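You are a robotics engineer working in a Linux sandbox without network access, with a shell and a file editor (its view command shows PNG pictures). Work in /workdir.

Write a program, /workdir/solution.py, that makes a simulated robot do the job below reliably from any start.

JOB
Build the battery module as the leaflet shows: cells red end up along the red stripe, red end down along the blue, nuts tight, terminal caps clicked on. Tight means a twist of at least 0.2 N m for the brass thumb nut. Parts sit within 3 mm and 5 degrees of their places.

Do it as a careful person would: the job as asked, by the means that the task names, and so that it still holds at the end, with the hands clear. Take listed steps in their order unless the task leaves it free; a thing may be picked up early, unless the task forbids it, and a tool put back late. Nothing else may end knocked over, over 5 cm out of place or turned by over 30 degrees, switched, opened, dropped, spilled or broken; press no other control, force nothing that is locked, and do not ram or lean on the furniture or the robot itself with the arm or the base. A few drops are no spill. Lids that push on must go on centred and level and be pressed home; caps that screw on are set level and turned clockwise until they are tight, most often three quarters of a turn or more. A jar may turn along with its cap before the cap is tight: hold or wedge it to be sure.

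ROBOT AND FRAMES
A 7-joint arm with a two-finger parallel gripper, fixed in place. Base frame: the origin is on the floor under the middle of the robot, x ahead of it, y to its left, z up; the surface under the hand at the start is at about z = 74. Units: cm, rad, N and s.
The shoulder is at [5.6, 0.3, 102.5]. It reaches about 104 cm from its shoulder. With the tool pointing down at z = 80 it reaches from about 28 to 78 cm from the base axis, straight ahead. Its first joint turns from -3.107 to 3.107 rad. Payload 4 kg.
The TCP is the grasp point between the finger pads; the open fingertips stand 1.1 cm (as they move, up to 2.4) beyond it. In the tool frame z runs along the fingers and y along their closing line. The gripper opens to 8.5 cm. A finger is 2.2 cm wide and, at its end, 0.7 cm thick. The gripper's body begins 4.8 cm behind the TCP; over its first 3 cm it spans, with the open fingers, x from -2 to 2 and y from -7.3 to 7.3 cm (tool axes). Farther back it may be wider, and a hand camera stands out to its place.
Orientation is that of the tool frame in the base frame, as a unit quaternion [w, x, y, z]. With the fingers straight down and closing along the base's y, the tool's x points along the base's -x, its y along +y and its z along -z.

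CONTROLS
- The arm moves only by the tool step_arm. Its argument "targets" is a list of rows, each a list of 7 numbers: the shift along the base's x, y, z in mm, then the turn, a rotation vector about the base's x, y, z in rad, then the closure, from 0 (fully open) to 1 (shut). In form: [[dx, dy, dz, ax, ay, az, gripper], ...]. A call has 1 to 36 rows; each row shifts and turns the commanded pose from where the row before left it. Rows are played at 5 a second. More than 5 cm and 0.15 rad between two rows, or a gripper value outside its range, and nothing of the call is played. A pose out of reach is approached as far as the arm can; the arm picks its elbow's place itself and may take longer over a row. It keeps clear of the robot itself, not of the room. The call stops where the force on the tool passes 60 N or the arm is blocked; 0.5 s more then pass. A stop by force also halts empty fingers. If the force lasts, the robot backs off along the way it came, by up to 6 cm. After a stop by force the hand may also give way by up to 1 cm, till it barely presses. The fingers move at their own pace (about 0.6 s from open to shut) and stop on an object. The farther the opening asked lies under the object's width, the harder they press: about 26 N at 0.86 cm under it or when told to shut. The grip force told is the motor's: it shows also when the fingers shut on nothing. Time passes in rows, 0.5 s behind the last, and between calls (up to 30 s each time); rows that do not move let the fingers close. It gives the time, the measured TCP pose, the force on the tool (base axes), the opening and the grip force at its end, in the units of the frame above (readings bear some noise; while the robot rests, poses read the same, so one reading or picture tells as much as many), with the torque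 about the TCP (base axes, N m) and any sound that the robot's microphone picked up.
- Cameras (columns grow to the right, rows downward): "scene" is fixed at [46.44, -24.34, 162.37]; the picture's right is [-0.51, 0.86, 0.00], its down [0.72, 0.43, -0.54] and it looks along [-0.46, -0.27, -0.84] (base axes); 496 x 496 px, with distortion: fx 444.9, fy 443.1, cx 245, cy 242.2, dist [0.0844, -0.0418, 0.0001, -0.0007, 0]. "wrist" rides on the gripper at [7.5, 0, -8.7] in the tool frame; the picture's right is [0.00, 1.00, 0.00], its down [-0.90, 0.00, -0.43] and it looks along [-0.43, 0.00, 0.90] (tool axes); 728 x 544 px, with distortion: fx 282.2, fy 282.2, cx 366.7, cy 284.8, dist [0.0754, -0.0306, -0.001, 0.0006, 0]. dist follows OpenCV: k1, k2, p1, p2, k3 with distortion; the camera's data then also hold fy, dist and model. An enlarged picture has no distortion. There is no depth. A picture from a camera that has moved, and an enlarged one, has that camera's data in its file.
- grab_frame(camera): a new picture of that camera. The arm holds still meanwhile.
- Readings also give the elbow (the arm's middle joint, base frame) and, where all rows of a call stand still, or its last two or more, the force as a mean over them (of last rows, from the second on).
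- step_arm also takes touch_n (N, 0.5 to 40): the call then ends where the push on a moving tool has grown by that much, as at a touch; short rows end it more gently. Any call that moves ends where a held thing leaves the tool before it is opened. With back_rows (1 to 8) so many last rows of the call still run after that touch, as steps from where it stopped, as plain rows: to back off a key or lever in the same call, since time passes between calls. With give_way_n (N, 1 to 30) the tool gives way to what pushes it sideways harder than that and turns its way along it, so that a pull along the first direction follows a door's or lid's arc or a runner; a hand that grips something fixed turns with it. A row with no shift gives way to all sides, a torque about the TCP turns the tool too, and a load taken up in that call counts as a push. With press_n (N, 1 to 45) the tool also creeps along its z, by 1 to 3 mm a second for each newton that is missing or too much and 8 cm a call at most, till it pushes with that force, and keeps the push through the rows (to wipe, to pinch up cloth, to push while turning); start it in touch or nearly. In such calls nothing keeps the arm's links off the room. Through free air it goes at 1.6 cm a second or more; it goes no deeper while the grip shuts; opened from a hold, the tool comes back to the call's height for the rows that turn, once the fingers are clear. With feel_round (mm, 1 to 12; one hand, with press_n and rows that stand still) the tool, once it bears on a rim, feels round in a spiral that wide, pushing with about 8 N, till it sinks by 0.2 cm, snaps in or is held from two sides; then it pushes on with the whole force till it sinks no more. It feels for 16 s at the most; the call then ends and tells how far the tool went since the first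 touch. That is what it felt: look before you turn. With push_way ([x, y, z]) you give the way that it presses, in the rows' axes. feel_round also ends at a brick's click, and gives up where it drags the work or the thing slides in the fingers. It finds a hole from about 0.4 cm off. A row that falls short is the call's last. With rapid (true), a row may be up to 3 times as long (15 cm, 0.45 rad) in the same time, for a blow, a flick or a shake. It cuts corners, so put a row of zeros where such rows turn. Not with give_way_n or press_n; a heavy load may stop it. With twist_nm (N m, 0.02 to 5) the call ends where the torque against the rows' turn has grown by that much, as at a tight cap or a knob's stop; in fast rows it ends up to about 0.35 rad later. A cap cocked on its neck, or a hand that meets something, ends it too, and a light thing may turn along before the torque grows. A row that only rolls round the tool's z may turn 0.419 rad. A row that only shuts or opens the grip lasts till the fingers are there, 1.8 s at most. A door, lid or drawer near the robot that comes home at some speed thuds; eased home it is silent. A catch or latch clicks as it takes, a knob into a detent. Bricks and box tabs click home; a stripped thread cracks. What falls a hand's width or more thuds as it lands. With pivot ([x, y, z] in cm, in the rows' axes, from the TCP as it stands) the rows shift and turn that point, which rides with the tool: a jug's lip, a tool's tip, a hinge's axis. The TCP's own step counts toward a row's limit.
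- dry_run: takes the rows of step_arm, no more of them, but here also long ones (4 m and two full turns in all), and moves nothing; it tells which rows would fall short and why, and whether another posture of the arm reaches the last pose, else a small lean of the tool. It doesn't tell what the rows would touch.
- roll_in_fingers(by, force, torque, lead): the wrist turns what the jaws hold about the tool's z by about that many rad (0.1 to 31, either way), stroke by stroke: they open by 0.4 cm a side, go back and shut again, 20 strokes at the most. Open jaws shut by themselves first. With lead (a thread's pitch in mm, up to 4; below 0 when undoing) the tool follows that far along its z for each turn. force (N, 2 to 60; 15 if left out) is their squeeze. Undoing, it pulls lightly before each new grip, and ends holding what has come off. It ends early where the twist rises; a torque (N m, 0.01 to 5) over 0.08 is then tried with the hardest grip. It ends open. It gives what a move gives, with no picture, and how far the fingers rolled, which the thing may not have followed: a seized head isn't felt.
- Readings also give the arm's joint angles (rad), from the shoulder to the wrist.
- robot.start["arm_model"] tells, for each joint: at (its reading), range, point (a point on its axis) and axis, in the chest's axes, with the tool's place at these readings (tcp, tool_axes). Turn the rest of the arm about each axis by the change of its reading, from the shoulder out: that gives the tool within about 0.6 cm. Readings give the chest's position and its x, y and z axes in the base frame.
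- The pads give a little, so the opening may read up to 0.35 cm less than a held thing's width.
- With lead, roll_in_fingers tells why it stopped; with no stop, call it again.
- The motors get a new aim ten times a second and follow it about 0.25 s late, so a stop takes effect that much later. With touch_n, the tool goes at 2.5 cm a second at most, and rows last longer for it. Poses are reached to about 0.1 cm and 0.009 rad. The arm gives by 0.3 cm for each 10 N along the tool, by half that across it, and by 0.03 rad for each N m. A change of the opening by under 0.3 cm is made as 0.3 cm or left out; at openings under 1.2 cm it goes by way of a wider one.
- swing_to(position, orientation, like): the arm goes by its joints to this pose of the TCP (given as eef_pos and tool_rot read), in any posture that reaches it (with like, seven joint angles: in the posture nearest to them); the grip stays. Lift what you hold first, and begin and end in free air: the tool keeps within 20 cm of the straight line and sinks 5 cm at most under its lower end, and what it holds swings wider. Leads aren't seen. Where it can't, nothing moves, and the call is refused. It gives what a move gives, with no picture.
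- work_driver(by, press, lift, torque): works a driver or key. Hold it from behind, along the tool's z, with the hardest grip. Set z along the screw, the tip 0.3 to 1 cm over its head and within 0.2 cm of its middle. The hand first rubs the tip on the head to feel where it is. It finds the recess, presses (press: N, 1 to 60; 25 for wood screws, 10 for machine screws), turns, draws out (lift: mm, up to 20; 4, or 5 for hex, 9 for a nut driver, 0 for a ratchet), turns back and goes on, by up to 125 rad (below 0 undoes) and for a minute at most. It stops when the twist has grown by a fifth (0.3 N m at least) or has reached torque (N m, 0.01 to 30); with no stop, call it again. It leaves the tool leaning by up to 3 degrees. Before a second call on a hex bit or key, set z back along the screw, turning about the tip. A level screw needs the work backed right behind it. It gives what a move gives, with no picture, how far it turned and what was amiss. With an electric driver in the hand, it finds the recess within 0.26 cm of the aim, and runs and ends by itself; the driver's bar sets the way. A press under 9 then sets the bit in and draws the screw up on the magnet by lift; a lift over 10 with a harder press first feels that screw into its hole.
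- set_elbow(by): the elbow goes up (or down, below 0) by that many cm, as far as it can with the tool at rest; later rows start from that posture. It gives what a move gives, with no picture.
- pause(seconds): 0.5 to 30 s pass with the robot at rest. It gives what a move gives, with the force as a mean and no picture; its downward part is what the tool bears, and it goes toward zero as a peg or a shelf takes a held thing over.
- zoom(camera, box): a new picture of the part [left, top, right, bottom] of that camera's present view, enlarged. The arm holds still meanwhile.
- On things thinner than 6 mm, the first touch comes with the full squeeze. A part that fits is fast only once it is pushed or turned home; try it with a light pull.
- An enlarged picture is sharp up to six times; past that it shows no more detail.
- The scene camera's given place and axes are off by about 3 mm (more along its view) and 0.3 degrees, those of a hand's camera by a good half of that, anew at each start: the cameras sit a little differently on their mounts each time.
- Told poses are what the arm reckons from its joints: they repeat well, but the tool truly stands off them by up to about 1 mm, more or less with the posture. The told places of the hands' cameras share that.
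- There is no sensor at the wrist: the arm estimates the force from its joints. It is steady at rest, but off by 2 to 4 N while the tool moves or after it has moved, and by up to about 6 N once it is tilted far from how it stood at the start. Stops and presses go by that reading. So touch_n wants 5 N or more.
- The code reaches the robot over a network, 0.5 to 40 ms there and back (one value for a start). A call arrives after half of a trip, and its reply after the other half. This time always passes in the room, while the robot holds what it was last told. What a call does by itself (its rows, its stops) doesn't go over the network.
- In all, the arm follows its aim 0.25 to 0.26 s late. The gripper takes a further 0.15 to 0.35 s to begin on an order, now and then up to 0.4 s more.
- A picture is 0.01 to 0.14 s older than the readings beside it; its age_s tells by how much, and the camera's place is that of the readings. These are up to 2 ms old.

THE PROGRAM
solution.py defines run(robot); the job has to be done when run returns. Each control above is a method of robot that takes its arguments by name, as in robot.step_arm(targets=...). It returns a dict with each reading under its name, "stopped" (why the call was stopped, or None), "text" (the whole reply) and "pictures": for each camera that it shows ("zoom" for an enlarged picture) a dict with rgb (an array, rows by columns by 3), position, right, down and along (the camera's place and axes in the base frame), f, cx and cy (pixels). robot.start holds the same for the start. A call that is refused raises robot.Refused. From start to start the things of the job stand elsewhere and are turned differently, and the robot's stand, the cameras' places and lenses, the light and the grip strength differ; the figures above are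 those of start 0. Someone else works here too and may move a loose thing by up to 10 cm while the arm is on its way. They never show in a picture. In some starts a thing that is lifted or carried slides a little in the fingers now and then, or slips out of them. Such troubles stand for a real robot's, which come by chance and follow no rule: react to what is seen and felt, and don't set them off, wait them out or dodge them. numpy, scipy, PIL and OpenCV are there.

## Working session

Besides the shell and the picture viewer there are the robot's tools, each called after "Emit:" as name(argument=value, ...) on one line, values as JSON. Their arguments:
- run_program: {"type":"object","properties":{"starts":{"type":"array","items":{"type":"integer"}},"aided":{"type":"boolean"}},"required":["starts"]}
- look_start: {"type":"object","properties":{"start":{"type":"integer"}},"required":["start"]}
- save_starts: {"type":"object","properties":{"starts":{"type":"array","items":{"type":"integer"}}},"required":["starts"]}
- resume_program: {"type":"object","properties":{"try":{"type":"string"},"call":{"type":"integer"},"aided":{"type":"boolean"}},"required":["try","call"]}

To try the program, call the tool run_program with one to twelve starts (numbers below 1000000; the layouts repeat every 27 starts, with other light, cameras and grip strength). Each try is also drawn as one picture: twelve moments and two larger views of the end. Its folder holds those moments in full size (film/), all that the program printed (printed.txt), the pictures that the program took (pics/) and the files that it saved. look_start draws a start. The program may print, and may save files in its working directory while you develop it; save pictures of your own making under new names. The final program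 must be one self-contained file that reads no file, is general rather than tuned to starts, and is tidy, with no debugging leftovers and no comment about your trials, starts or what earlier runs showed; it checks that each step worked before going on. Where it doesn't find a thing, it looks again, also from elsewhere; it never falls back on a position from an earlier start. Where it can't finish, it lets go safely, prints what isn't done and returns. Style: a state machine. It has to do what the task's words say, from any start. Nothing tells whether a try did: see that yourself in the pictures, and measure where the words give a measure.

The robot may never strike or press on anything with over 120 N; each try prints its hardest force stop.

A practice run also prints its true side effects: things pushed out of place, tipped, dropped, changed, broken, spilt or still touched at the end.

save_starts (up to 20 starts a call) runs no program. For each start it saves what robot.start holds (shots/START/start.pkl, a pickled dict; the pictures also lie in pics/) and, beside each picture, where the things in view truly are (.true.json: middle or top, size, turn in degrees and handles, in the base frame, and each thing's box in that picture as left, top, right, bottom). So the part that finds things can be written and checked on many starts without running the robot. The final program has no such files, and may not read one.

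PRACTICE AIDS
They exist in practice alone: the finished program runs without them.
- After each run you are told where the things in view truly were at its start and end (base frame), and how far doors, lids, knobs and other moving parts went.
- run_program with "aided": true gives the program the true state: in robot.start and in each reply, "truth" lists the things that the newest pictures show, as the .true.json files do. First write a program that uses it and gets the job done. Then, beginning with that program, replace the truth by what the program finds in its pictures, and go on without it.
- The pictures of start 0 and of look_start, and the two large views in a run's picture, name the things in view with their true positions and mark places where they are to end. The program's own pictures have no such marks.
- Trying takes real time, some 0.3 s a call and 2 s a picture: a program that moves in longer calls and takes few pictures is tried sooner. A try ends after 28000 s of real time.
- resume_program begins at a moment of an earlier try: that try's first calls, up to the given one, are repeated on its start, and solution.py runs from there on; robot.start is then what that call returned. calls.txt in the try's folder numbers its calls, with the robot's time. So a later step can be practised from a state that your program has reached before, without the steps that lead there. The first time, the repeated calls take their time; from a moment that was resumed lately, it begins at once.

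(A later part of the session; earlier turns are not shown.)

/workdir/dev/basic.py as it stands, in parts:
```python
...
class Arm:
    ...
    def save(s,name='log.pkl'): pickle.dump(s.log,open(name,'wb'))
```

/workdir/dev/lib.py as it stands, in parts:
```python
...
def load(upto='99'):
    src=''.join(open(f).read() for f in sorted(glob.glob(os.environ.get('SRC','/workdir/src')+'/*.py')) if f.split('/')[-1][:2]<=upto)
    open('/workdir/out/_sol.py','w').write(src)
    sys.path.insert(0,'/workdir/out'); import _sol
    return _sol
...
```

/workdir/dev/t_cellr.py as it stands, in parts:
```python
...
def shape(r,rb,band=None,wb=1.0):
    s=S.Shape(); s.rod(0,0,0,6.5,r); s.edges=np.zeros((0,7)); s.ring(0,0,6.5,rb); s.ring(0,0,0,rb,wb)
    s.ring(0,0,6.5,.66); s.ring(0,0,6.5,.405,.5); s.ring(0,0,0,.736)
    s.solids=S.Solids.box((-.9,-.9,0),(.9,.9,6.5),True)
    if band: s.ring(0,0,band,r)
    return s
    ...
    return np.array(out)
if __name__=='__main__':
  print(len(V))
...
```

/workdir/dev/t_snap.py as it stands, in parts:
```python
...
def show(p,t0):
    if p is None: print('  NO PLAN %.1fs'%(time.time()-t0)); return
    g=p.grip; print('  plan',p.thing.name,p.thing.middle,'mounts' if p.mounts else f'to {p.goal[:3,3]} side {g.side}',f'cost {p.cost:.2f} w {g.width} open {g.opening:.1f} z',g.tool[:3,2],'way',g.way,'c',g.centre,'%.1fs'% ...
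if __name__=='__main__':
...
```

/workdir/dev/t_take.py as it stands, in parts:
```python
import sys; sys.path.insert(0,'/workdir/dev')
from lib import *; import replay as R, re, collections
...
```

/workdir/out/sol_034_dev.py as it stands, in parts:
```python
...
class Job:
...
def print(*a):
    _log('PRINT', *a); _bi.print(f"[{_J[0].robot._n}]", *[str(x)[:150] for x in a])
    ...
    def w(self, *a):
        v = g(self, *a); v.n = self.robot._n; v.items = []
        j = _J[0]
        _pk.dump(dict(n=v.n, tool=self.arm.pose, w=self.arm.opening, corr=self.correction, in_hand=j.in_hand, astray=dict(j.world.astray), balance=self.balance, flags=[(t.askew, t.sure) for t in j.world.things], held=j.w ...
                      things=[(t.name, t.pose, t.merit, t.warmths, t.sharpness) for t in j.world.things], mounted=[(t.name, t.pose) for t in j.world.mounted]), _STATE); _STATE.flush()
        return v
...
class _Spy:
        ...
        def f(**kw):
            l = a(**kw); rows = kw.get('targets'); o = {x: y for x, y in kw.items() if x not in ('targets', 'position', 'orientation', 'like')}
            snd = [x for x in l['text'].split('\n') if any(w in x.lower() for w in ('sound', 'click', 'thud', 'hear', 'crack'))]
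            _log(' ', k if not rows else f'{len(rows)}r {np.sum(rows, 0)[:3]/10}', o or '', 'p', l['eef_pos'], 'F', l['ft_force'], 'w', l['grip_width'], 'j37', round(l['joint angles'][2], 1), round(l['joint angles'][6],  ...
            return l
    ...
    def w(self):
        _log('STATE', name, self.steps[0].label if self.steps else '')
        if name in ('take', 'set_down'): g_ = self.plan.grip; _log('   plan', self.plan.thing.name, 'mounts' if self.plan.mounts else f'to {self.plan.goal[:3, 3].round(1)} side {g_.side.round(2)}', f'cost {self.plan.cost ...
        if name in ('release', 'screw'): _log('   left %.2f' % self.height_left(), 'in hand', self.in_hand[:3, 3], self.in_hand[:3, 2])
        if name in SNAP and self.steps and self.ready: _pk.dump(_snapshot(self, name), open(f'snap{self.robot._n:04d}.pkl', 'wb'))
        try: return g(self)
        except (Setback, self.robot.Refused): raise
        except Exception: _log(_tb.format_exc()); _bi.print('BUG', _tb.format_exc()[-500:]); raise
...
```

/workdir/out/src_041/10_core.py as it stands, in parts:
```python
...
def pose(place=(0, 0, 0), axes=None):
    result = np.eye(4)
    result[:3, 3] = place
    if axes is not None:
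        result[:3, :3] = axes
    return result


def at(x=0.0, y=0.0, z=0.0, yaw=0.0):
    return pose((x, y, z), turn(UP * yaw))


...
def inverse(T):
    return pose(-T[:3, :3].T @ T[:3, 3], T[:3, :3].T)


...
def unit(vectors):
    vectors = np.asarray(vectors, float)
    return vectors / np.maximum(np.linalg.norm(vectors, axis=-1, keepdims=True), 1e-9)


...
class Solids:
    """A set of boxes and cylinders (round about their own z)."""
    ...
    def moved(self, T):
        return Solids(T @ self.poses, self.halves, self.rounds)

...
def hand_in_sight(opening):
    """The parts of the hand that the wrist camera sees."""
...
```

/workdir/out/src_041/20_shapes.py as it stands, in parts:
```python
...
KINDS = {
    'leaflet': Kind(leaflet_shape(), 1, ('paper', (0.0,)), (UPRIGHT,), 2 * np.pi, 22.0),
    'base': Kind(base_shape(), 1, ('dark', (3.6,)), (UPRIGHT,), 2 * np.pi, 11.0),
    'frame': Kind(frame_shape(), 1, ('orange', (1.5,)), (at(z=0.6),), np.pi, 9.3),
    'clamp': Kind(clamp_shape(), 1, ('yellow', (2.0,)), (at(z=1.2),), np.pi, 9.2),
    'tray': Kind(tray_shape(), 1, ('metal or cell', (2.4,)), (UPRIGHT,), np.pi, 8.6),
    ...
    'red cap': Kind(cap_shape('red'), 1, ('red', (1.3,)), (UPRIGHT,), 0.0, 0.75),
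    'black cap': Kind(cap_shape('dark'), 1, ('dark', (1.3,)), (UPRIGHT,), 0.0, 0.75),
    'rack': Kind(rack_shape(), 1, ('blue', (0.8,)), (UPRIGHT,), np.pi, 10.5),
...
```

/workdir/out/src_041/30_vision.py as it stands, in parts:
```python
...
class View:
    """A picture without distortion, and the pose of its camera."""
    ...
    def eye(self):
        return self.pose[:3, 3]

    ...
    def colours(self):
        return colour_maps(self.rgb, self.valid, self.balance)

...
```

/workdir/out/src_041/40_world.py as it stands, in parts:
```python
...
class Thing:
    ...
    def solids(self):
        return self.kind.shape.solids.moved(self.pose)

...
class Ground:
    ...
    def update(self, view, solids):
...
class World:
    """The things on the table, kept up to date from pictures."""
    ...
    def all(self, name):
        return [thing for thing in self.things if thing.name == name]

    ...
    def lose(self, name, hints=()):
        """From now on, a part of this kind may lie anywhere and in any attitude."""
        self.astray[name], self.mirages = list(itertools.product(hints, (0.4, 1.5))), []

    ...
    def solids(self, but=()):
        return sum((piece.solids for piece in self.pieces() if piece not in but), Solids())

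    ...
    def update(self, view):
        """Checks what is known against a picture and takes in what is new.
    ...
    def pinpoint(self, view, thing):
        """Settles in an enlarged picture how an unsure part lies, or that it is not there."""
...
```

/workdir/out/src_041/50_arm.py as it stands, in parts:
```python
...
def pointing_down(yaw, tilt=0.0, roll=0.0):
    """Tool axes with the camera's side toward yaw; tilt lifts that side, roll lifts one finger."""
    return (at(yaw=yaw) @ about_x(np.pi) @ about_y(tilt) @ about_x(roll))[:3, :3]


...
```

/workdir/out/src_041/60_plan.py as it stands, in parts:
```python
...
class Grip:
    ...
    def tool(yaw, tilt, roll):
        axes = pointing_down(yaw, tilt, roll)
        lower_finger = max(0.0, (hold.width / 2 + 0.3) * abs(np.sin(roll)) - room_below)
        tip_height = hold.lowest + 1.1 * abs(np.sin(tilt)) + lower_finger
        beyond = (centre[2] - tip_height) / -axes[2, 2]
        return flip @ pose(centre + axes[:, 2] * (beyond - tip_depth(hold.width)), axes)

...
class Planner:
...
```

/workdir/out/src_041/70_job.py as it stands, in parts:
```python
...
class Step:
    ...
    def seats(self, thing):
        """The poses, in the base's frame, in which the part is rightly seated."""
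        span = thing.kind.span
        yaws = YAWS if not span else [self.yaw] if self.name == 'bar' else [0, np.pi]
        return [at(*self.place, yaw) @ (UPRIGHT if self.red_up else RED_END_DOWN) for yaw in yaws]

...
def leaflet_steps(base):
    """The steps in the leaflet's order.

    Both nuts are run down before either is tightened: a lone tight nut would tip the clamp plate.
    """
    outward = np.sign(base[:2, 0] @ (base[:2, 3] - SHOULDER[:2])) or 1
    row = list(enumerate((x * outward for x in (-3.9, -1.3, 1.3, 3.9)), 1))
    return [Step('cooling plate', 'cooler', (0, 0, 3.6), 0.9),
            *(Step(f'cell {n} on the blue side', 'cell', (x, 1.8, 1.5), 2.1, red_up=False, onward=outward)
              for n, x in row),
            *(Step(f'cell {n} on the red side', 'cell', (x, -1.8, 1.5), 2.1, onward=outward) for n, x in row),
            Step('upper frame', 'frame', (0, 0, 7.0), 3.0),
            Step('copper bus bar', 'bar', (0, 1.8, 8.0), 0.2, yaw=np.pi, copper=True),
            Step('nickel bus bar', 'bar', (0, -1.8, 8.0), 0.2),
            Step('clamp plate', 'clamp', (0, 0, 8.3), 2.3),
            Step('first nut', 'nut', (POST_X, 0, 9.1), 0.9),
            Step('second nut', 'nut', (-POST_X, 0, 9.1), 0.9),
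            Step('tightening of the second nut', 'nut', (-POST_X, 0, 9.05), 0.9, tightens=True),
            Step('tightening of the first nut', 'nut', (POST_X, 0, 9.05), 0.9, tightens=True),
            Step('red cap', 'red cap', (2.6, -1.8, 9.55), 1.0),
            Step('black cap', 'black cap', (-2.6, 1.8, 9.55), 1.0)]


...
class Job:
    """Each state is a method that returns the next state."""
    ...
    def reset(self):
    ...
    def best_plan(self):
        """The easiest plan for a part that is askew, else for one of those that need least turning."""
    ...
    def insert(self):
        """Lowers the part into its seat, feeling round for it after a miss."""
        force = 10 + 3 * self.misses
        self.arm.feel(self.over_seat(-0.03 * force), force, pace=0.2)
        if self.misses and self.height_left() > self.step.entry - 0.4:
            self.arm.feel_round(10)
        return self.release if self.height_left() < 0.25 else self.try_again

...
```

```bash
cd /workdir; wc -l runs/042_start485/calls.txt; sed -n 1,3p runs/042_start485/calls.txt | cut -c1-300; ls runs/042_start485/pics/*.png | wc -l; grep -n "" runs/042_start485/calls.txt | sed -n 330,700p | grep -v step_arm | cut -c1-60 | awk '{printf "%s | ", $0} END {print ""}' | cut -c1-6000
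```

```text
685 runs/042_start485/calls.txt
1 1.1 s step_arm
2 7.9 s swing_to
3 8.6 s step_arm
248
331:331 578.0 s grab_frame | 333:333 589.7 s grab_frame | 334:334 593.1 s zoom | 339:339 608.6 s grab_frame | 341:341 616.2 s grab_frame | 343:343 625.7 s grab_frame | 344:344 628.7 s zoom | 346:346 641.4 s grab_frame | 348:348 647.4 s grab_frame | 350:350 657.1 s grab_frame | 352:352 666.1 s grab_frame | 354:354 674.3 s grab_frame | 355:355 679.0 s zoom | 357:357 697.3 s grab_frame | 359:359 706.7 s grab_frame | 360:360 711.1 s zoom | 362:362 725.7 s grab_frame | 364:364 732.5 s grab_frame | 366:366 742.1 s grab_frame | 368:368 748.4 s grab_frame | 369:369 751.6 s zoom | 371:371 765.8 s grab_frame | 373:373 775.0 s grab_frame | 375:375 784.5 s grab_frame | 376:376 788.5 s zoom | 378:378 800.5 s grab_frame | 380:380 808.1 s grab_frame | 381:381 812.9 s zoom | 383:383 827.8 s grab_frame | 386:386 841.7 s grab_frame | 389:389 857.2 s grab_frame | 392:392 872.3 s grab_frame | 394:394 882.5 s grab_frame | 396:396 894.1 s grab_frame | 398:398 905.2 s grab_frame | 399:399 909.3 s zoom | 401:401 918.3 s grab_frame | 403:403 926.2 s grab_frame | 405:405 934.9 s grab_frame | 407:407 945.8 s grab_frame | 409:409 954.1 s grab_frame | 411:411 962.0 s grab_frame | 413:413 971.6 s grab_frame | 414:414 976.2 s zoom | 416:416 989.2 s grab_frame | 418:418 995.8 s grab_frame | 419:419 999.3 s zoom | 421:421 1008.0 s grab_frame | 423:423 1015.4 s grab_frame | 425:425 1024.7 s grab_frame | 426:426 1027.9 s zoom | 428:428 1035.2 s grab_frame | 430:430 1044.2 s grab_frame | 431:431 1048.9 s zoom | 433:433 1062.4 s grab_frame | 435:435 1070.7 s grab_frame | 436:436 1075.6 s zoom | 438:438 1088.0 s grab_frame | 440:440 1094.8 s grab_frame | 441:441 1099.6 s zoom | 443:443 1115.8 s grab_frame | 445:445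 1122.0 s grab_frame | 446:446 1126.1 s zoom | 448:448 1140.1 s grab_frame | 450:450 1148.9 s grab_frame | 452:452 1157.4 s grab_frame | 453:453 1162.5 s zoom | 455:455 1176.5 s grab_frame | 458:458 1181.7 s grab_frame | 462:462 1186.9 s grab_frame | 468:468 1196.1 s grab_frame | 477:477 1218.2 s grab_frame | 479:479 1231.3 s grab_frame | 481:481 1243.3 s grab_frame | 482:482 1245.8 s zoom | 484:484 1250.9 s grab_frame | 486:486 1260.2 s grab_frame | 489:489 1273.3 s grab_frame | 492:492 1285.5 s grab_frame | 494:494 1294.1 s grab_frame | 495:495 1299.0 s zoom | 497:497 1312.0 s grab_frame | 499:499 1323.4 s grab_frame | 500:500 1327.0 s zoom | 505:505 1341.6 s grab_frame | 509:509 1347.5 s grab_frame | 520:520 1357.9 s grab_frame | 522:522 1365.0 s grab_frame | 524:524 1369.8 s grab_frame | 525:525 1373.3 s zoom | 527:527 1385.4 s grab_frame | 529:529 1395.2 s grab_frame | 531:531 1405.7 s grab_frame | 533:533 1414.4 s grab_frame | 535:535 1420.6 s grab_frame | 537:537 1428.3 s grab_frame | 538:538 1431.3 s zoom | 540:540 1443.6 s grab_frame | 542:542 1450.5 s grab_frame | 544:544 1455.7 s grab_frame | 546:546 1462.0 s grab_frame | 548:548 1471.1 s grab_frame | 549:549 1474.6 s zoom | 551:551 1485.4 s grab_frame | 554:554 1491.5 s grab_frame | 559:559 1497.1 s grab_frame | 565:565 1506.2 s grab_frame | 567:567 1516.0 s grab_frame | 568:568 1519.4 s zoom | 570:570 1533.7 s grab_frame | 572:572 1543.5 s grab_frame | 574:574 1547.6 s grab_frame | 575:575 1550.4 s zoom | 577:577 1565.5 s grab_frame | 580:580 1571.8 s grab_frame | 585:585 1577.3 s grab_frame | 591:591 1586.4 s grab_frame | 593:593 1592.5 s grab_frame | 594:594 1596.0 s zoom | 596:596 1609.5 s grab_frame | 602:602 1619.6 s grab_frame | 604:604 1629.1 s grab_frame | 605:605 1632.2 s zoom | 607:607 1645.1 s grab_frame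 | 610:610 1650.3 s grab_frame | 615:615 1655.7 s grab_frame | 621:621 1664.5 s grab_frame | 623:623 1670.8 s grab_frame | 624:624 1673.9 s zoom | 626:626 1687.4 s grab_frame | 628:628 1697.1 s grab_frame | 631:631 1709.6 s grab_frame | 634:634 1722.3 s grab_frame | 635:635 1725.7 s zoom | 637:637 1737.2 s grab_frame | 643:643 1746.1 s grab_frame | 645:645 1755.7 s grab_frame | 647:647 1761.8 s grab_frame | 648:648 1765.0 s zoom | 650:650 1781.2 s grab_frame | 653:653 1788.9 s grab_frame | 658:658 1794.5 s grab_frame | 662:662 1800.0 s grab_frame | 664:664 1806.1 s grab_frame | 665:665 1809.5 s zoom | 667:667 1821.2 s grab_frame | 670:670 1826.7 s grab_frame | 675:675 1832.1 s grab_frame | 678:678 1836.5 s grab_frame | 684:684 1845.1 s grab_frame | 
```

View /workdir/runs/042_start485/film.png

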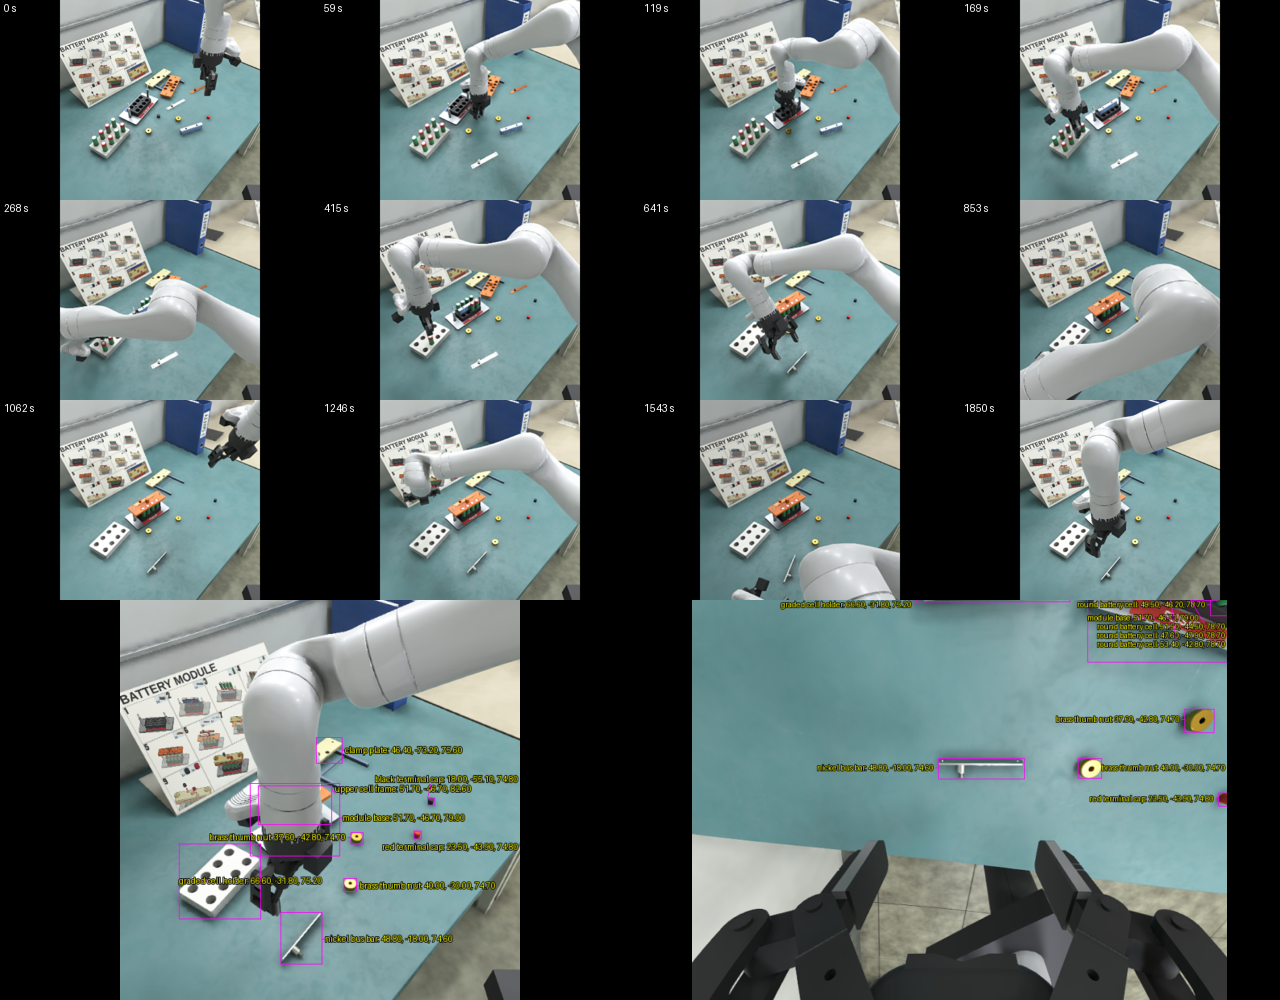

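```bash
cd /workdir && python - <<'E'
import glob,cv2,numpy as np,re
from PIL import Image
run='runs/042_start485'
calls=[l.split() for l in open(run+'/calls.txt')]
ns=[int(c[0]) for c in calls if c[3] in('grab_frame','zoom')]
fs=sorted([f for f in glob.glob(run+'/pics/*.png') if not f.split('/')[-1].startswith('000')],key=lambda f:int(f.split('/')[-1].split('_')[0]))
print(len(ns),len(fs),fs[:3],ns[:3])
m=dict(zip(ns,fs))
import pickle; pickle.dump(m,open('out/m485.pkl','wb'))
sel=[n for n in ns if n>=333 and ('zoom' in m[n] or n in (339,458,462,468,505,509,554,559,580,585,610,615,653,658,670,675,678))]
print(len(sel))
ims=[]
for n in sel:
    im=cv2.resize(np.array(Image.open(m[n]).convert('RGB')),(264,198),interpolation=cv2.INTER_AREA); cv2.putText(im,str(n),(3,16),0,.6,(255,255,0),2); ims.append(im)
while len(ims)%7: ims.append(ims[0]*0)
Image.fromarray(np.vstack([np.hstack(ims[i:i+7]) for i in range(0,len(ims),7)])).save('out/m.png')
E
grep -n "def bar_shape" -A22 src/20_shapes.py; grep -n "^def levelled" -A22 src/*.py; grep -n "^def rested" -A22 src/*.py; grep -n "^def oddness" -A12 src/*.py; grep -n "^def look_alikes" -A14 src/*.py; grep -n "^def reversals" -A10 src/*.py;  grep -n "^def stray_proposals" -A48 src/*.py
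```

```text
246 246 ['runs/042_start485/pics/005_wrist.png', 'runs/042_start485/pics/008_wrist.png', 'runs/042_start485/pics/011_wrist.png'] [4, 6, 8]
47
215:def bar_shape():
216-    shape = Shape()
217-    shape.slab(11.6, 1.55, 0, 0.3, 0.4)
218-    shape.rod(2.6, 0, 0.3, 1.6, 0.6, 0.52)
219-    shape.rod(2.6, 0, 1.6, 2.6, 0.3, 0.2)
220-    for side in (1, -1):
221-        shape.hole(5.2 * side, 0, 0.3, 0.235, 2.0)
222-    shape.paint('bar', away_from(lattice(spread(5.4, 12), (-0.45, 0.45), (0, 0.3)), [(2.6, 0)], 0.8),
223-                lattice(spread(5.2, 10), (-0.62, 0.62), 0.15))
224-    shape.paint('not table', circle(2.6, 0, 0.9, 0.5, 8), circle(2.6, 0, 1.3, 0.5, 8), circle(2.6, 0, 2.1, 0.2, 8))
225-    shape.surround(border(12.5, 2.45, 0.15, 1.0)[0])
226-    return shape
227-
228-
229-def clamp_shape():
230-    shape = Shape()
231-    shape.slab(17.6, 5.4, 0, 0.8, 0.7)
232-    shape.hole(0, 0, 0.8, 0.955)
233-    for side in (1, -1):
234-        shape.hole(2.6 * side, -1.8 * side, 0.8, 0.645)
235-        shape.hole(POST_X * side, 0, 0.8, 0.31, 2.0)
236-    holes = [(0, 0), (2.6, -1.8), (-2.6, 1.8), (POST_X, 0), (-POST_X, 0)]
237-    shape.paint('yellow', away_from(lattice(spread(8.2, 10), (-2.2, 0, 2.2), (0, 0.8)), holes, 1.2))
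src/40_world.py:30:def levelled(kind, T):
src/40_world.py-31-    """The pose turned about the part's middle until it lies flat on its nearest side."""
src/40_world.py-32-    down = -T[2, :3]
src/40_world.py-33-    sides = kind.shape.faces if kind.span else [UP, -UP, unit(down * (1, 1, 0))]
src/40_world.py-34-    levelling = turn(shortest_turn(T[:3, :3] @ max(sides, key=down.dot), -UP))
src/40_world.py-35-    return kind.centred(carry(T, kind.middle), levelling @ T[:3, :3])
src/40_world.py-36-
src/40_world.py-37-
src/40_world.py-38-def reversals(kind, T):
src/40_world.py-39-    """The pose itself, then the part turned over or end for end in its place."""
src/40_world.py-40-    turns = [UPRIGHT, about_x(np.pi)] + [about_y(np.pi), at(yaw=np.pi)] * int(kind.span > np.pi)
src/40_world.py-41-    return [kind.centred(carry(T, kind.middle), (T @ half_turn)[:3, :3]) for half_turn in turns]
src/40_world.py-42-
src/40_world.py-43-
src/40_world.py-44-def look_alikes(kind, T):
src/40_world.py-45-    """The poses in which a part's main body fills about the same room: a round one in any attitude that is level."""
src/40_world.py-46-    if kind.span:
src/40_world.py-47-        return reversals(kind, T)
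src/40_world.py-48-    attitudes = [T, UPRIGHT, RED_END_DOWN] + [at(yaw=yaw) @ on_side(0) for yaw in np.arange(12) * np.pi / 6]
src/40_world.py-49-    return [kind.centred(carry(T, kind.middle), attitude[:3, :3]) for attitude in attitudes]
src/40_world.py-50-
src/40_world.py-51-
src/40_world.py-52-def oddness(kind, T):
src/40_world.py:57:def rested(kind, T, eye, solids):
src/40_world.py-58-    """The pose moved along the line of sight until the part rests on the table or on a solid; or None."""
src/40_world.py-59-    skin = carry(T, kind.shape.skin)
src/40_world.py-60-    skin = np.vstack([skin[::len(skin) // 60 + 1], skin[np.argsort(skin[:, 2])[:8]]])
src/40_world.py-61-    shifts = np.outer(np.arange(-5, 5, 0.1), unit(carry(T, kind.middle) - eye))
src/40_world.py-62-    gaps, above = ((solids + TABLE_TOP).gap(skin + shifts[:, None] + UP * rise, 0.5) for rise in (0.0, 0.3))
src/40_world.py-63-    borne = ((gaps < 0.04) & (above > 0.04)).any(1)
src/40_world.py-64-    landings = shifts[1:][borne[1:] & ~borne[:-1] & (gaps[1:].min(1) > -0.35)]
src/40_world.py-65-    return shifted(T, min(landings, key=np.linalg.norm)) if len(landings) else None
src/40_world.py-66-
src/40_world.py-67-
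src/40_world.py-68-@dataclass(eq=False)
src/40_world.py-69-class Thing:
src/40_world.py-70-    name: str
src/40_world.py-71-    pose: np.ndarray
src/40_world.py-72-    warmths: tuple = ()         # how coppery it has looked in each picture
src/40_world.py-73-    merit: float = 0.0          # how well it matched when last seen
src/40_world.py-74-    sharpness: float = 0.0      # pixels per cm of the picture that it was last measured in
src/40_world.py-75-    showing: float = 0.0        # how well it matches in the newest picture
src/40_world.py-76-    askew: bool = False         # it is in none of its usual resting poses
src/40_world.py-77-    sure: bool = True           # its attitude is beyond doubt
src/40_world.py-78-
src/40_world.py-79-    @property
src/40_world.py:52:def oddness(kind, T):
src/40_world.py-53-    """Penalty on the match of a part that does not lie flat."""
src/40_world.py-54-    return 0.2 * (lean_between(T, levelled(kind, T)) > 0.08)
src/40_world.py-55-
src/40_world.py-56-
src/40_world.py-57-def rested(kind, T, eye, solids):
src/40_world.py-58-    """The pose moved along the line of sight until the part rests on the table or on a solid; or None."""
src/40_world.py-59-    skin = carry(T, kind.shape.skin)
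src/40_world.py-60-    skin = np.vstack([skin[::len(skin) // 60 + 1], skin[np.argsort(skin[:, 2])[:8]]])
src/40_world.py-61-    shifts = np.outer(np.arange(-5, 5, 0.1), unit(carry(T, kind.middle) - eye))
src/40_world.py-62-    gaps, above = ((solids + TABLE_TOP).gap(skin + shifts[:, None] + UP * rise, 0.5) for rise in (0.0, 0.3))
src/40_world.py-63-    borne = ((gaps < 0.04) & (above > 0.04)).any(1)
src/40_world.py-64-    landings = shifts[1:][borne[1:] & ~borne[:-1] & (gaps[1:].min(1) > -0.35)]
src/40_world.py:44:def look_alikes(kind, T):
src/40_world.py-45-    """The poses in which a part's main body fills about the same room: a round one in any attitude that is level."""
src/40_world.py-46-    if kind.span:
src/40_world.py-47-        return reversals(kind, T)
src/40_world.py-48-    attitudes = [T, UPRIGHT, RED_END_DOWN] + [at(yaw=yaw) @ on_side(0) for yaw in np.arange(12) * np.pi / 6]
src/40_world.py-49-    return [kind.centred(carry(T, kind.middle), attitude[:3, :3]) for attitude in attitudes]
src/40_world.py-50-
src/40_world.py-51-
src/40_world.py-52-def oddness(kind, T):
src/40_world.py-53-    """Penalty on the match of a part that does not lie flat."""
src/40_world.py-54-    return 0.2 * (lean_between(T, levelled(kind, T)) > 0.08)
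src/40_world.py-55-
src/40_world.py-56-
src/40_world.py-57-def rested(kind, T, eye, solids):
src/40_world.py-58-    """The pose moved along the line of sight until the part rests on the table or on a solid; or None."""
src/40_world.py:38:def reversals(kind, T):
src/40_world.py-39-    """The pose itself, then the part turned over or end for end in its place."""
src/40_world.py-40-    turns = [UPRIGHT, about_x(np.pi)] + [about_y(np.pi), at(yaw=np.pi)] * int(kind.span > np.pi)
src/40_world.py-41-    return [kind.centred(carry(T, kind.middle), (T @ half_turn)[:3, :3]) for half_turn in turns]
src/40_world.py-42-
src/40_world.py-43-
src/40_world.py-44-def look_alikes(kind, T):
src/40_world.py-45-    """The poses in which a part's main body fills about the same room: a round one in any attitude that is level."""
src/40_world.py-46-    if kind.span:
src/40_world.py-47-        return reversals(kind, T)
src/40_world.py-48-    attitudes = [T, UPRIGHT, RED_END_DOWN] + [at(yaw=yaw) @ on_side(0) for yaw in np.arange(12) * np.pi / 6]
src/30_vision.py:247:def stray_proposals(view, kind, hue, solids, region, known, most, variety):
src/30_vision.py-248-    """The best-scoring poses of a part that may lie in any attitude, on the table or on the solids.
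src/30_vision.py-249-
src/30_vision.py-250-    With variety, several attitudes are proposed for the same place.
src/30_vision.py-251-    """
src/30_vision.py-252-    places = seed_places(view, region & known & (view.colours[hue] > 0.5), [TABLE], kind.pitch)[:1200]
src/30_vision.py-253-    if not len(places):
src/30_vision.py-254-        return []
src/30_vision.py-255-    feet = np.c_[places, np.full(len(places), TABLE)]
src/30_vision.py-256-    slopes, heights = (view.eye - feet) / (view.eye[2] - TABLE), np.arange(0, 12, 0.25)
src/30_vision.py-257-    gaps = np.minimum(solids.gap(feet[:, None] + slopes[:, None] * heights[:, None], 1.5), heights)
src/30_vision.py-258-    middle, halves = kind.middle, kind.shape.solids.halves[0]
src/30_vision.py-259-    free = (gaps >= halves.min() - 0.1) & (np.minimum.accumulate(gaps[:, ::-1], axis=1)[:, ::-1] >= 0)
src/30_vision.py-260-    rays, levels = np.nonzero(free[:, 1:] & ~free[:, :-1])
src/30_vision.py-261-    if not len(rays):
src/30_vision.py-262-        return []
src/30_vision.py-263-    count = min(50000, 1000 * len(rays))
src/30_vision.py-264-    pick = RANDOM.integers(len(rays), size=count)
src/30_vision.py-265-    angles = RANDOM.normal(0, (10, 0.25, 0.35), (count, 3)) + np.outer(RANDOM.integers(4, size=count), UP * np.pi / 2)
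src/30_vision.py-266-    poses = np.tile(np.eye(4), (count, 1, 1))
src/30_vision.py-267-    poses[:, :3, :3] = Rotation.from_euler('ZYX', angles).as_matrix()
src/30_vision.py-268-    drop = -(poses[:, 2, :3] @ (np.vstack(kind.shape.solids.hulls()) - middle).T).min(1)
src/30_vision.py-269-    height = np.maximum(heights[levels[pick] + 1] + RANDOM.random(count) * (drop - halves.min()), drop)
src/30_vision.py-270-    middles = feet[rays[pick]] + slopes[rays[pick]] * height[:, None]
src/30_vision.py-271-    poses[:, :3, 3] = middles - poses[:, :3, :3] @ middle
src/30_vision.py-272-    scores, _ = colour_score(view, kind.shape, poses, known, hue)
src/30_vision.py-273-    sigma, found = np.array([0.7 * kind.pitch] * 2 + [0.3] + [0.25 / halves.max() ** 0.5] * 3), []
src/30_vision.py-274-    while len(found) < most and scores.max() > 0.5:
src/30_vision.py-275-        best = np.argmax(scores)
src/30_vision.py-276-        found.append(climb(view, kind.shape, poses[best], sigma, known, hue, view.axes_toward(middles[best])))
src/30_vision.py-277-        near = np.linalg.norm(middles - middles[best], axis=1) < max(1.2, 0.5 * halves.max())
src/30_vision.py-278-        agreement = (poses[:, :3, :3] * poses[best, :3, :3]).sum(1)[:, 0 if kind.span else 2:]
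src/30_vision.py-279-        scores[near & (agreement.min(1) > (0.9 if variety else -2))] = 0
src/30_vision.py-280-    return found
src/30_vision.py-281-
src/30_vision.py-282-
src/30_vision.py-283-# ---------------------------------------------------------------- measuring by edges
src/30_vision.py-284-
src/30_vision.py-285-@dataclass
src/30_vision.py-286-class Fit:
src/30_vision.py-287-    pose: np.ndarray
src/30_vision.py-288-    support: float = 0.0        # share of the edges in sight that lie on an edge of the picture
src/30_vision.py-289-    share: float = 0.0          # share of the edges that are in sight
src/30_vision.py-290-    weight: float = 0.0         # how many those are
src/30_vision.py-291-    matches: tuple = ()         # points of the shape, their pixels, normals and weights
src/30_vision.py-292-
src/30_vision.py-293-    @property
src/30_vision.py-294-    def plain(self):
src/30_vision.py-295-        """Whether the edges alone leave no doubt."""
```

View /workdir/out/m.png

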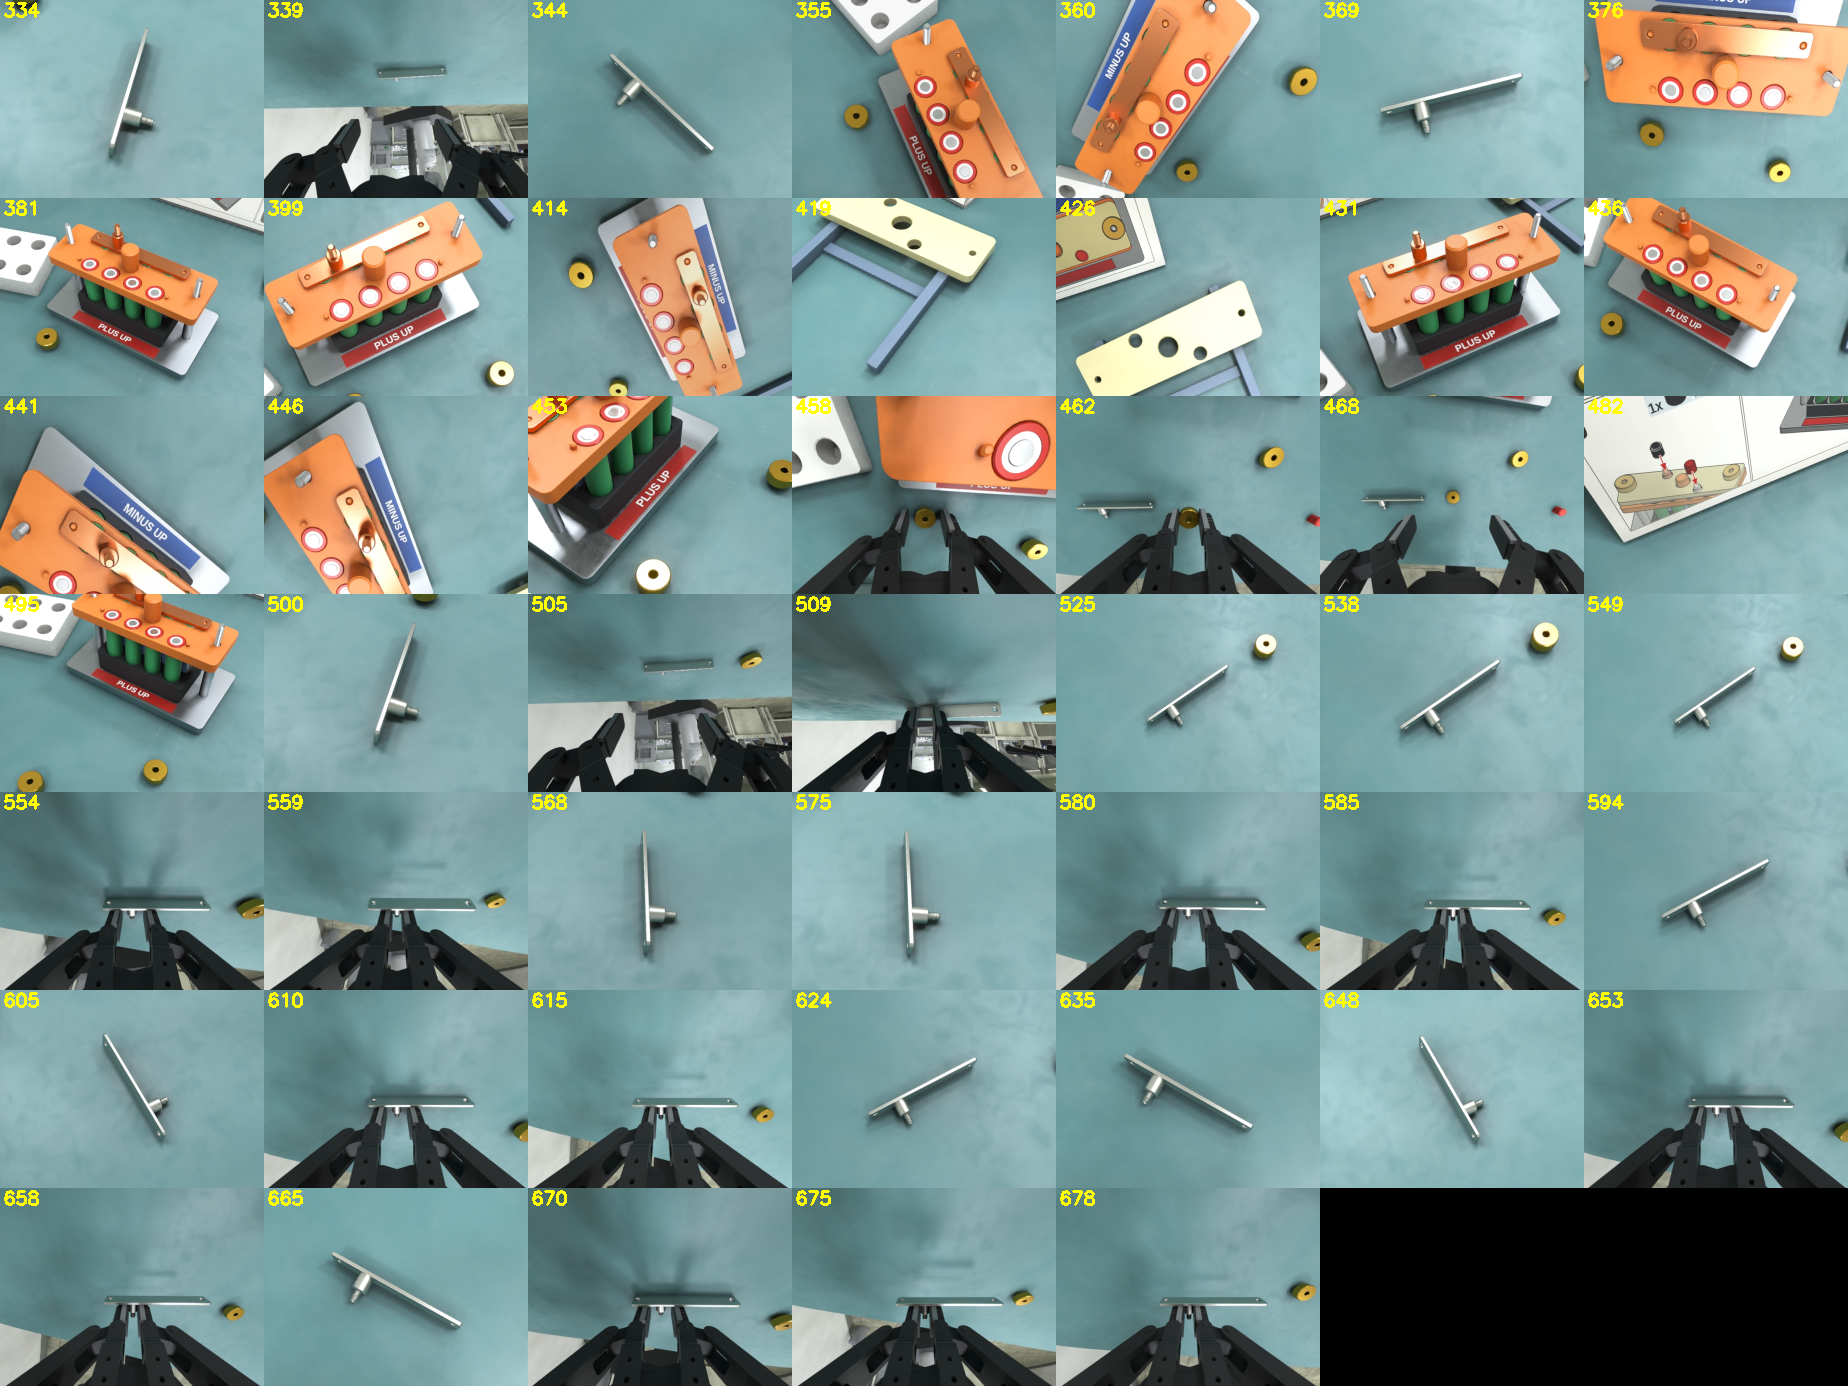

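```bash
cd /workdir && cat > /tmp/t485.py <<'E'
import sys; sys.path.insert(0,'/workdir/dev')
from lib import *; import json,pickle
from PIL import Image
np.set_printoptions(precision=2,suppress=True,linewidth=200)
S=load()
m=pickle.load(open('/workdir/out/m485.pkl','rb'))
def pic(f):
    p=json.load(open(f[:-4]+'.json')); p['rgb']=np.array(Image.open(f).convert('RGB')); return p
v0=S.View(pic('runs/042_start485/pics/000_wrist.png')); 
T0=S.pose(axes=S.pointing_down(0))
mount=S.pose((7.5,0,-8.7),np.column_stack([(0,1,0),S.unit((-0.9,0,-0.43)),S.unit((-0.43,0,0.9))]))
def tool_of(n):
    k=max(i for i in m if i<=n and 'wrist' in m[i]); return S.View(pic(m[k])).told@S.inverse(mount)
def view(n,w=8.52):
    return S.View(pic(m[n]),np.eye(4),S.hand_in_sight(w).moved(tool_of(n)),v0.colours['balance'])
def job():
    j=S.Job.__new__(S.Job); j.world=w=S.World(); j.arm=type('A',(),dict(pose=tool_of(549))); j.planner=S.Planner(w,j.arm); j.reset(); j.ready=True
    r=np.radians; B=S.at(51.7,-46.7,74,r(-139))
    w.things=[S.Thing('base',B),S.Thing('tray',S.at(66.6,-31.8,74,r(-123))),S.Thing('clamp',S.at(46.4,-73.2,75.2,r(-128))),S.Thing('red cap',S.at(23.5,-43.9,74)),S.Thing('black cap',S.at(18,-55.1,74)),S.Thing('nut',S.at(40,-30,74)),S.Thing('nut',S.at(37.6,-42.8,74))]
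    steps=S.leaflet_steps(B); k=[s.label for s in steps].index('nickel bus bar')
    w.mounted=[S.Thing(s.name,s.seats(S.Thing(s.name,np.eye(4)))[0]) for s in steps[:k]]; j.steps=steps[k:]
    w.ground.update(S.View(pic('runs/042_start485/pics/000_scene.png')),S.Solids())
    for n in sorted(m)[:3]+[522,527,529,531]: w.ground.update(view(n),w.solids())
    return j
def show(p,t0=0):
    if p is None: print('  NO PLAN'); return
    g=p.grip; print('  plan',p.thing.name,p.thing.middle,'mounts' if p.mounts else f'to {p.goal[:3,3]} side {g.side}',f'cost {p.cost:.2f} w {g.width} open {g.opening:.1f} z',g.tool[:3,2],'way',g.way,'c',g.centre)
if __name__=='__main__':
    for n in (509,554,559,580,585,610,615,653,658,670,675,678): T=tool_of(n); print(n,T[:3,3],'z',T[:3,2],'x',T[:3,0])
    print('faces',S.KINDS['bar'].shape.faces)
    for a,b in ((333,334),(343,344),(368,369),(499,500),(524,525),(537,538),(548,549),(567,568),(574,575),(593,594),(604,605),(623,624),(634,635),(647,648),(664,665)):
        j=job(); w=j.world; w.lose('bar',[]); w.update(view(a))
        bars=w.all('bar'); print(a,[(t.middle,t.pose[:3,2],round(t.merit,2)) for t in bars])
        if not bars: continue
        w.pinpoint(view(b),bars[0]); bars=w.all('bar'); print(b,[(t.middle,t.pose[:3,2],round(t.merit,2),round(t.showing,2)) for t in bars])
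        if bars:
            pickle.dump(bars[0].pose,open(f'/tmp/bar{b}.pkl','wb')); show(j.best_plan())
E
time python /tmp/t485.py 2>&1 | cut -c1-220
```

```text
509 [ 49.45 -19.11  76.81] z [-0.54  0.46 -0.71] x [ 0.54 -0.46 -0.71]
554 [ 44.59 -17.2   76.86] z [-0.29  0.11 -0.95] x [ 0.89 -0.33 -0.31]
559 [ 50.22 -15.96  81.35] z [-0.34  0.14 -0.93] x [ 0.86 -0.36 -0.37]
580 [ 49.66 -15.9   76.61] z [ 0.  0. -1.] x [ 0.94 -0.34  0.  ]
585 [ 49.73 -15.87  81.  ] z [-0.01  0.02 -1.  ] x [ 0.93 -0.38 -0.02]
610 [ 49.36 -15.67  76.69] z [ 0. -0. -1.] x [ 0.92 -0.39  0.  ]
615 [ 49.72 -15.77  80.88] z [-0.02  0.01 -1.  ] x [ 0.92 -0.38 -0.02]
653 [ 49.37 -15.69  76.7 ] z [ 0.01  0.   -1.  ] x [ 0.92 -0.39  0.  ]
658 [ 49.77 -15.78  81.02] z [-0.02  0.01 -1.  ] x [ 0.93 -0.38 -0.02]
670 [ 49.7  -16.    76.82] z [-0.28  0.13 -0.95] x [ 0.87 -0.37 -0.31]
675 [ 50.29 -16.05  81.28] z [-0.33  0.14 -0.93] x [ 0.86 -0.35 -0.36]
678 [ 50.39 -15.92  81.15] z [-0. -0. -1.] x [ 0.8 -0.6 -0. ]
faces [[-0.02 -0.96  0.29]
 [ 0.    0.99  0.14]
 [ 0.   -0.99  0.14]
 [ 0.6  -0.    0.8 ]
 [-0.02  0.96  0.29]
 [-0.26  0.    0.97]
 [-0.   -0.   -1.  ]
 [-0.   -0.   -1.  ]
 [-0.    1.   -0.  ]
 [-0.    1.   -0.  ]
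 [ 0.   -1.    0.  ]
 [ 0.   -1.    0.  ]]
333 [(array([ 62.93, -26.12,  77.11]), array([ 0.76, -0.57, -0.3 ]), np.float64(1.72))]
334 [(array([ 47.28, -21.37,  74.82]), array([-0.75,  0.64, -0.19]), np.float64(2.06), 0.87)]
  plan bar [ 47.28 -21.37  74.82] to [ 41.87 -23.36  76.5 ] side [0. 0. 1.] cost 16.56 w 1.2 open 2.6 z [-0.54  0.46 -0.71] way [ 0.54 -0.46  0.71] c [2.6 0.  0.9]
343 [(array([ 62.19, -27.47,  77.09]), array([ 0.82, -0.48, -0.3 ]), np.float64(1.61))]
344 [(array([ 47.6 , -21.25,  74.93]), array([-0.72,  0.62, -0.3 ]), np.float64(2.17), 0.9)]
  plan bar [ 47.6  -21.25  74.93] to [ 42.84 -22.37  76.5 ] side [0. 0. 1.] cost 15.54 w 1.2 open 2.6 z [-0.43  0.37 -0.82] way [ 0.43 -0.37  0.82] c [2.6 0.  0.9]
368 [(array([ 47.58, -21.49,  74.89]), array([-0.72,  0.61, -0.33]), np.float64(2.11))]
369 [(array([ 47.46, -21.34,  74.83]), array([-0.75,  0.65, -0.16]), 2.0, 0.78)]
  plan bar [ 47.46 -21.34  74.83] to [ 46.74 -15.4   76.5 ] side [0. 0. 1.] cost 16.48 w 1.2 open 1.9 z [-0.43  0.38 -0.82] way [ 0.43 -0.38  0.82] c [2.6  0.   0.75]
499 [(array([ 47.27, -21.46,  74.83]), array([-0.75,  0.64, -0.17]), np.float64(2.13))]
500 [(array([ 47.47, -21.22,  74.86]), array([-0.74,  0.63, -0.25]), np.float64(2.04), 0.79)]
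  plan bar [ 47.47 -21.22  74.86] to [ 45.73 -15.41  76.5 ] side [0. 0. 1.] cost 15.58 w 1.2 open 2.6 z [-0.44  0.37 -0.82] way [ 0.44 -0.37  0.82] c [2.6  0.   0.95]
524 [(array([ 44.68, -20.05,  74.89]), array([-0.89,  0.33, -0.31]), np.float64(2.18))]
525 [(array([ 44.67, -20.01,  74.93]), array([-0.88,  0.33, -0.35]), np.float64(2.14), 0.88)]
  plan bar [ 44.67 -20.01  74.93] to [ 50.11 -18.75  74.96] side [-0.02  0.96  0.29] cost 7.71 w 1.2 open 2.6 z [-0.29  0.11 -0.95] way [0. 0. 1.] c [2.6  0.   1.05]
537 [(array([ 44.65, -20.03,  74.88]), array([-0.89,  0.33, -0.31]), np.float64(2.24))]
538 [(array([ 44.67, -19.98,  74.89]), array([-0.88,  0.33, -0.35]), np.float64(2.12), 0.89)]
  plan bar [ 44.67 -19.98  74.89] to [61.6  -9.51 76.5 ] side [0. 0. 1.] cost 14.29 w 1.2 open 1.9 z [-0.54  0.2  -0.82] way [ 0.54 -0.2   0.82] c [2.6 0.  0.9]
548 [(array([ 60.98, -30.53,  76.86]), array([ 0.84, -0.45, -0.3 ]), np.float64(1.68))]
549 [(array([ 44.65, -20.04,  74.91]), array([-0.88,  0.33, -0.35]), np.float64(2.13), 0.86)]
  plan bar [ 44.65 -20.04  74.91] to [ 50.11 -18.75  74.96] side [-0.02  0.96  0.29] cost 7.70 w 1.2 open 2.6 z [-0.29  0.11 -0.95] way [0. 0. 1.] c [2.6  0.   1.05]
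567 [(array([ 50.28, -18.44,  74.82]), array([-0.92,  0.36, -0.15]), np.float64(2.01))]
568 [(array([ 49.92, -18.94,  74.79]), array([ 0.94, -0.35, -0.01]), 2.0, 0.63)]
  plan bar [ 49.92 -18.94  74.79] to [ 53.83 -15.26  74.78] side [ 0.  1. -0.] cost 6.94 w 1.2 open 2.6 z [ 0. -0. -1.] way [0. 0. 1.] c [2.6 0.  1. ]
574 [(array([ 63.72, -24.63,  77.28]), array([ 0.78, -0.55, -0.3 ]), np.float64(1.61))]
575 [(array([ 50.08, -18.51,  74.89]), array([-0.94,  0.35,  0.03]), 2.0, 0.65)]
  plan bar [ 50.08 -18.51  74.89] to [ 54.18 -16.74  74.78] side [ 0.  1. -0.] cost 6.98 w 1.2 open 2.6 z [-0. -0. -1.] way [0. 0. 1.] c [2.6 0.  1. ]
593 [(array([ 50.19, -18.96,  74.88]), array([-0.88,  0.36, -0.32]), np.float64(2.22))]
594 [(array([ 50.17, -18.93,  74.92]), array([-0.86,  0.36, -0.36]), np.float64(2.11), 0.85)]
  plan bar [ 50.17 -18.93  74.92] to [ 58.57 -12.49  76.5 ] side [0. 0. 1.] cost 14.63 w 1.2 open 1.9 z [-0.53  0.22 -0.82] way [ 0.53 -0.22  0.82] c [2.6 0.  0.9]
604 []
623 [(array([ 50.06, -18.86,  74.88]), array([-0.87,  0.37, -0.32]), np.float64(2.19))]
624 [(array([ 50.03, -18.83,  74.92]), array([-0.85,  0.37, -0.36]), np.float64(2.12), 0.87)]
  plan bar [ 50.03 -18.83  74.92] to [ 50.11 -18.75  74.96] side [-0.02  0.96  0.29] cost 7.72 w 1.2 open 2.6 z [-0.28  0.12 -0.95] way [0. 0. 1.] c [2.6  0.   1.05]
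634 [(array([ 50.08, -18.58,  74.87]), array([-0.87,  0.38, -0.32]), np.float64(2.16))]
635 [(array([ 50.05, -18.62,  74.94]), array([-0.86,  0.37, -0.35]), np.float64(2.13), 0.86)]
  plan bar [ 50.05 -18.62  74.94] to [ 62.39 -10.52  76.5 ] side [0. 0. 1.] cost 22.00 w 1.2 open 1.9 z [-0.53  0.23 -0.82] way [ 0.53 -0.23  0.82] c [2.6 0.  0.9]
647 []
664 []
real	2m26.886s
user	4m15.545s
sys	0m0.860s
```

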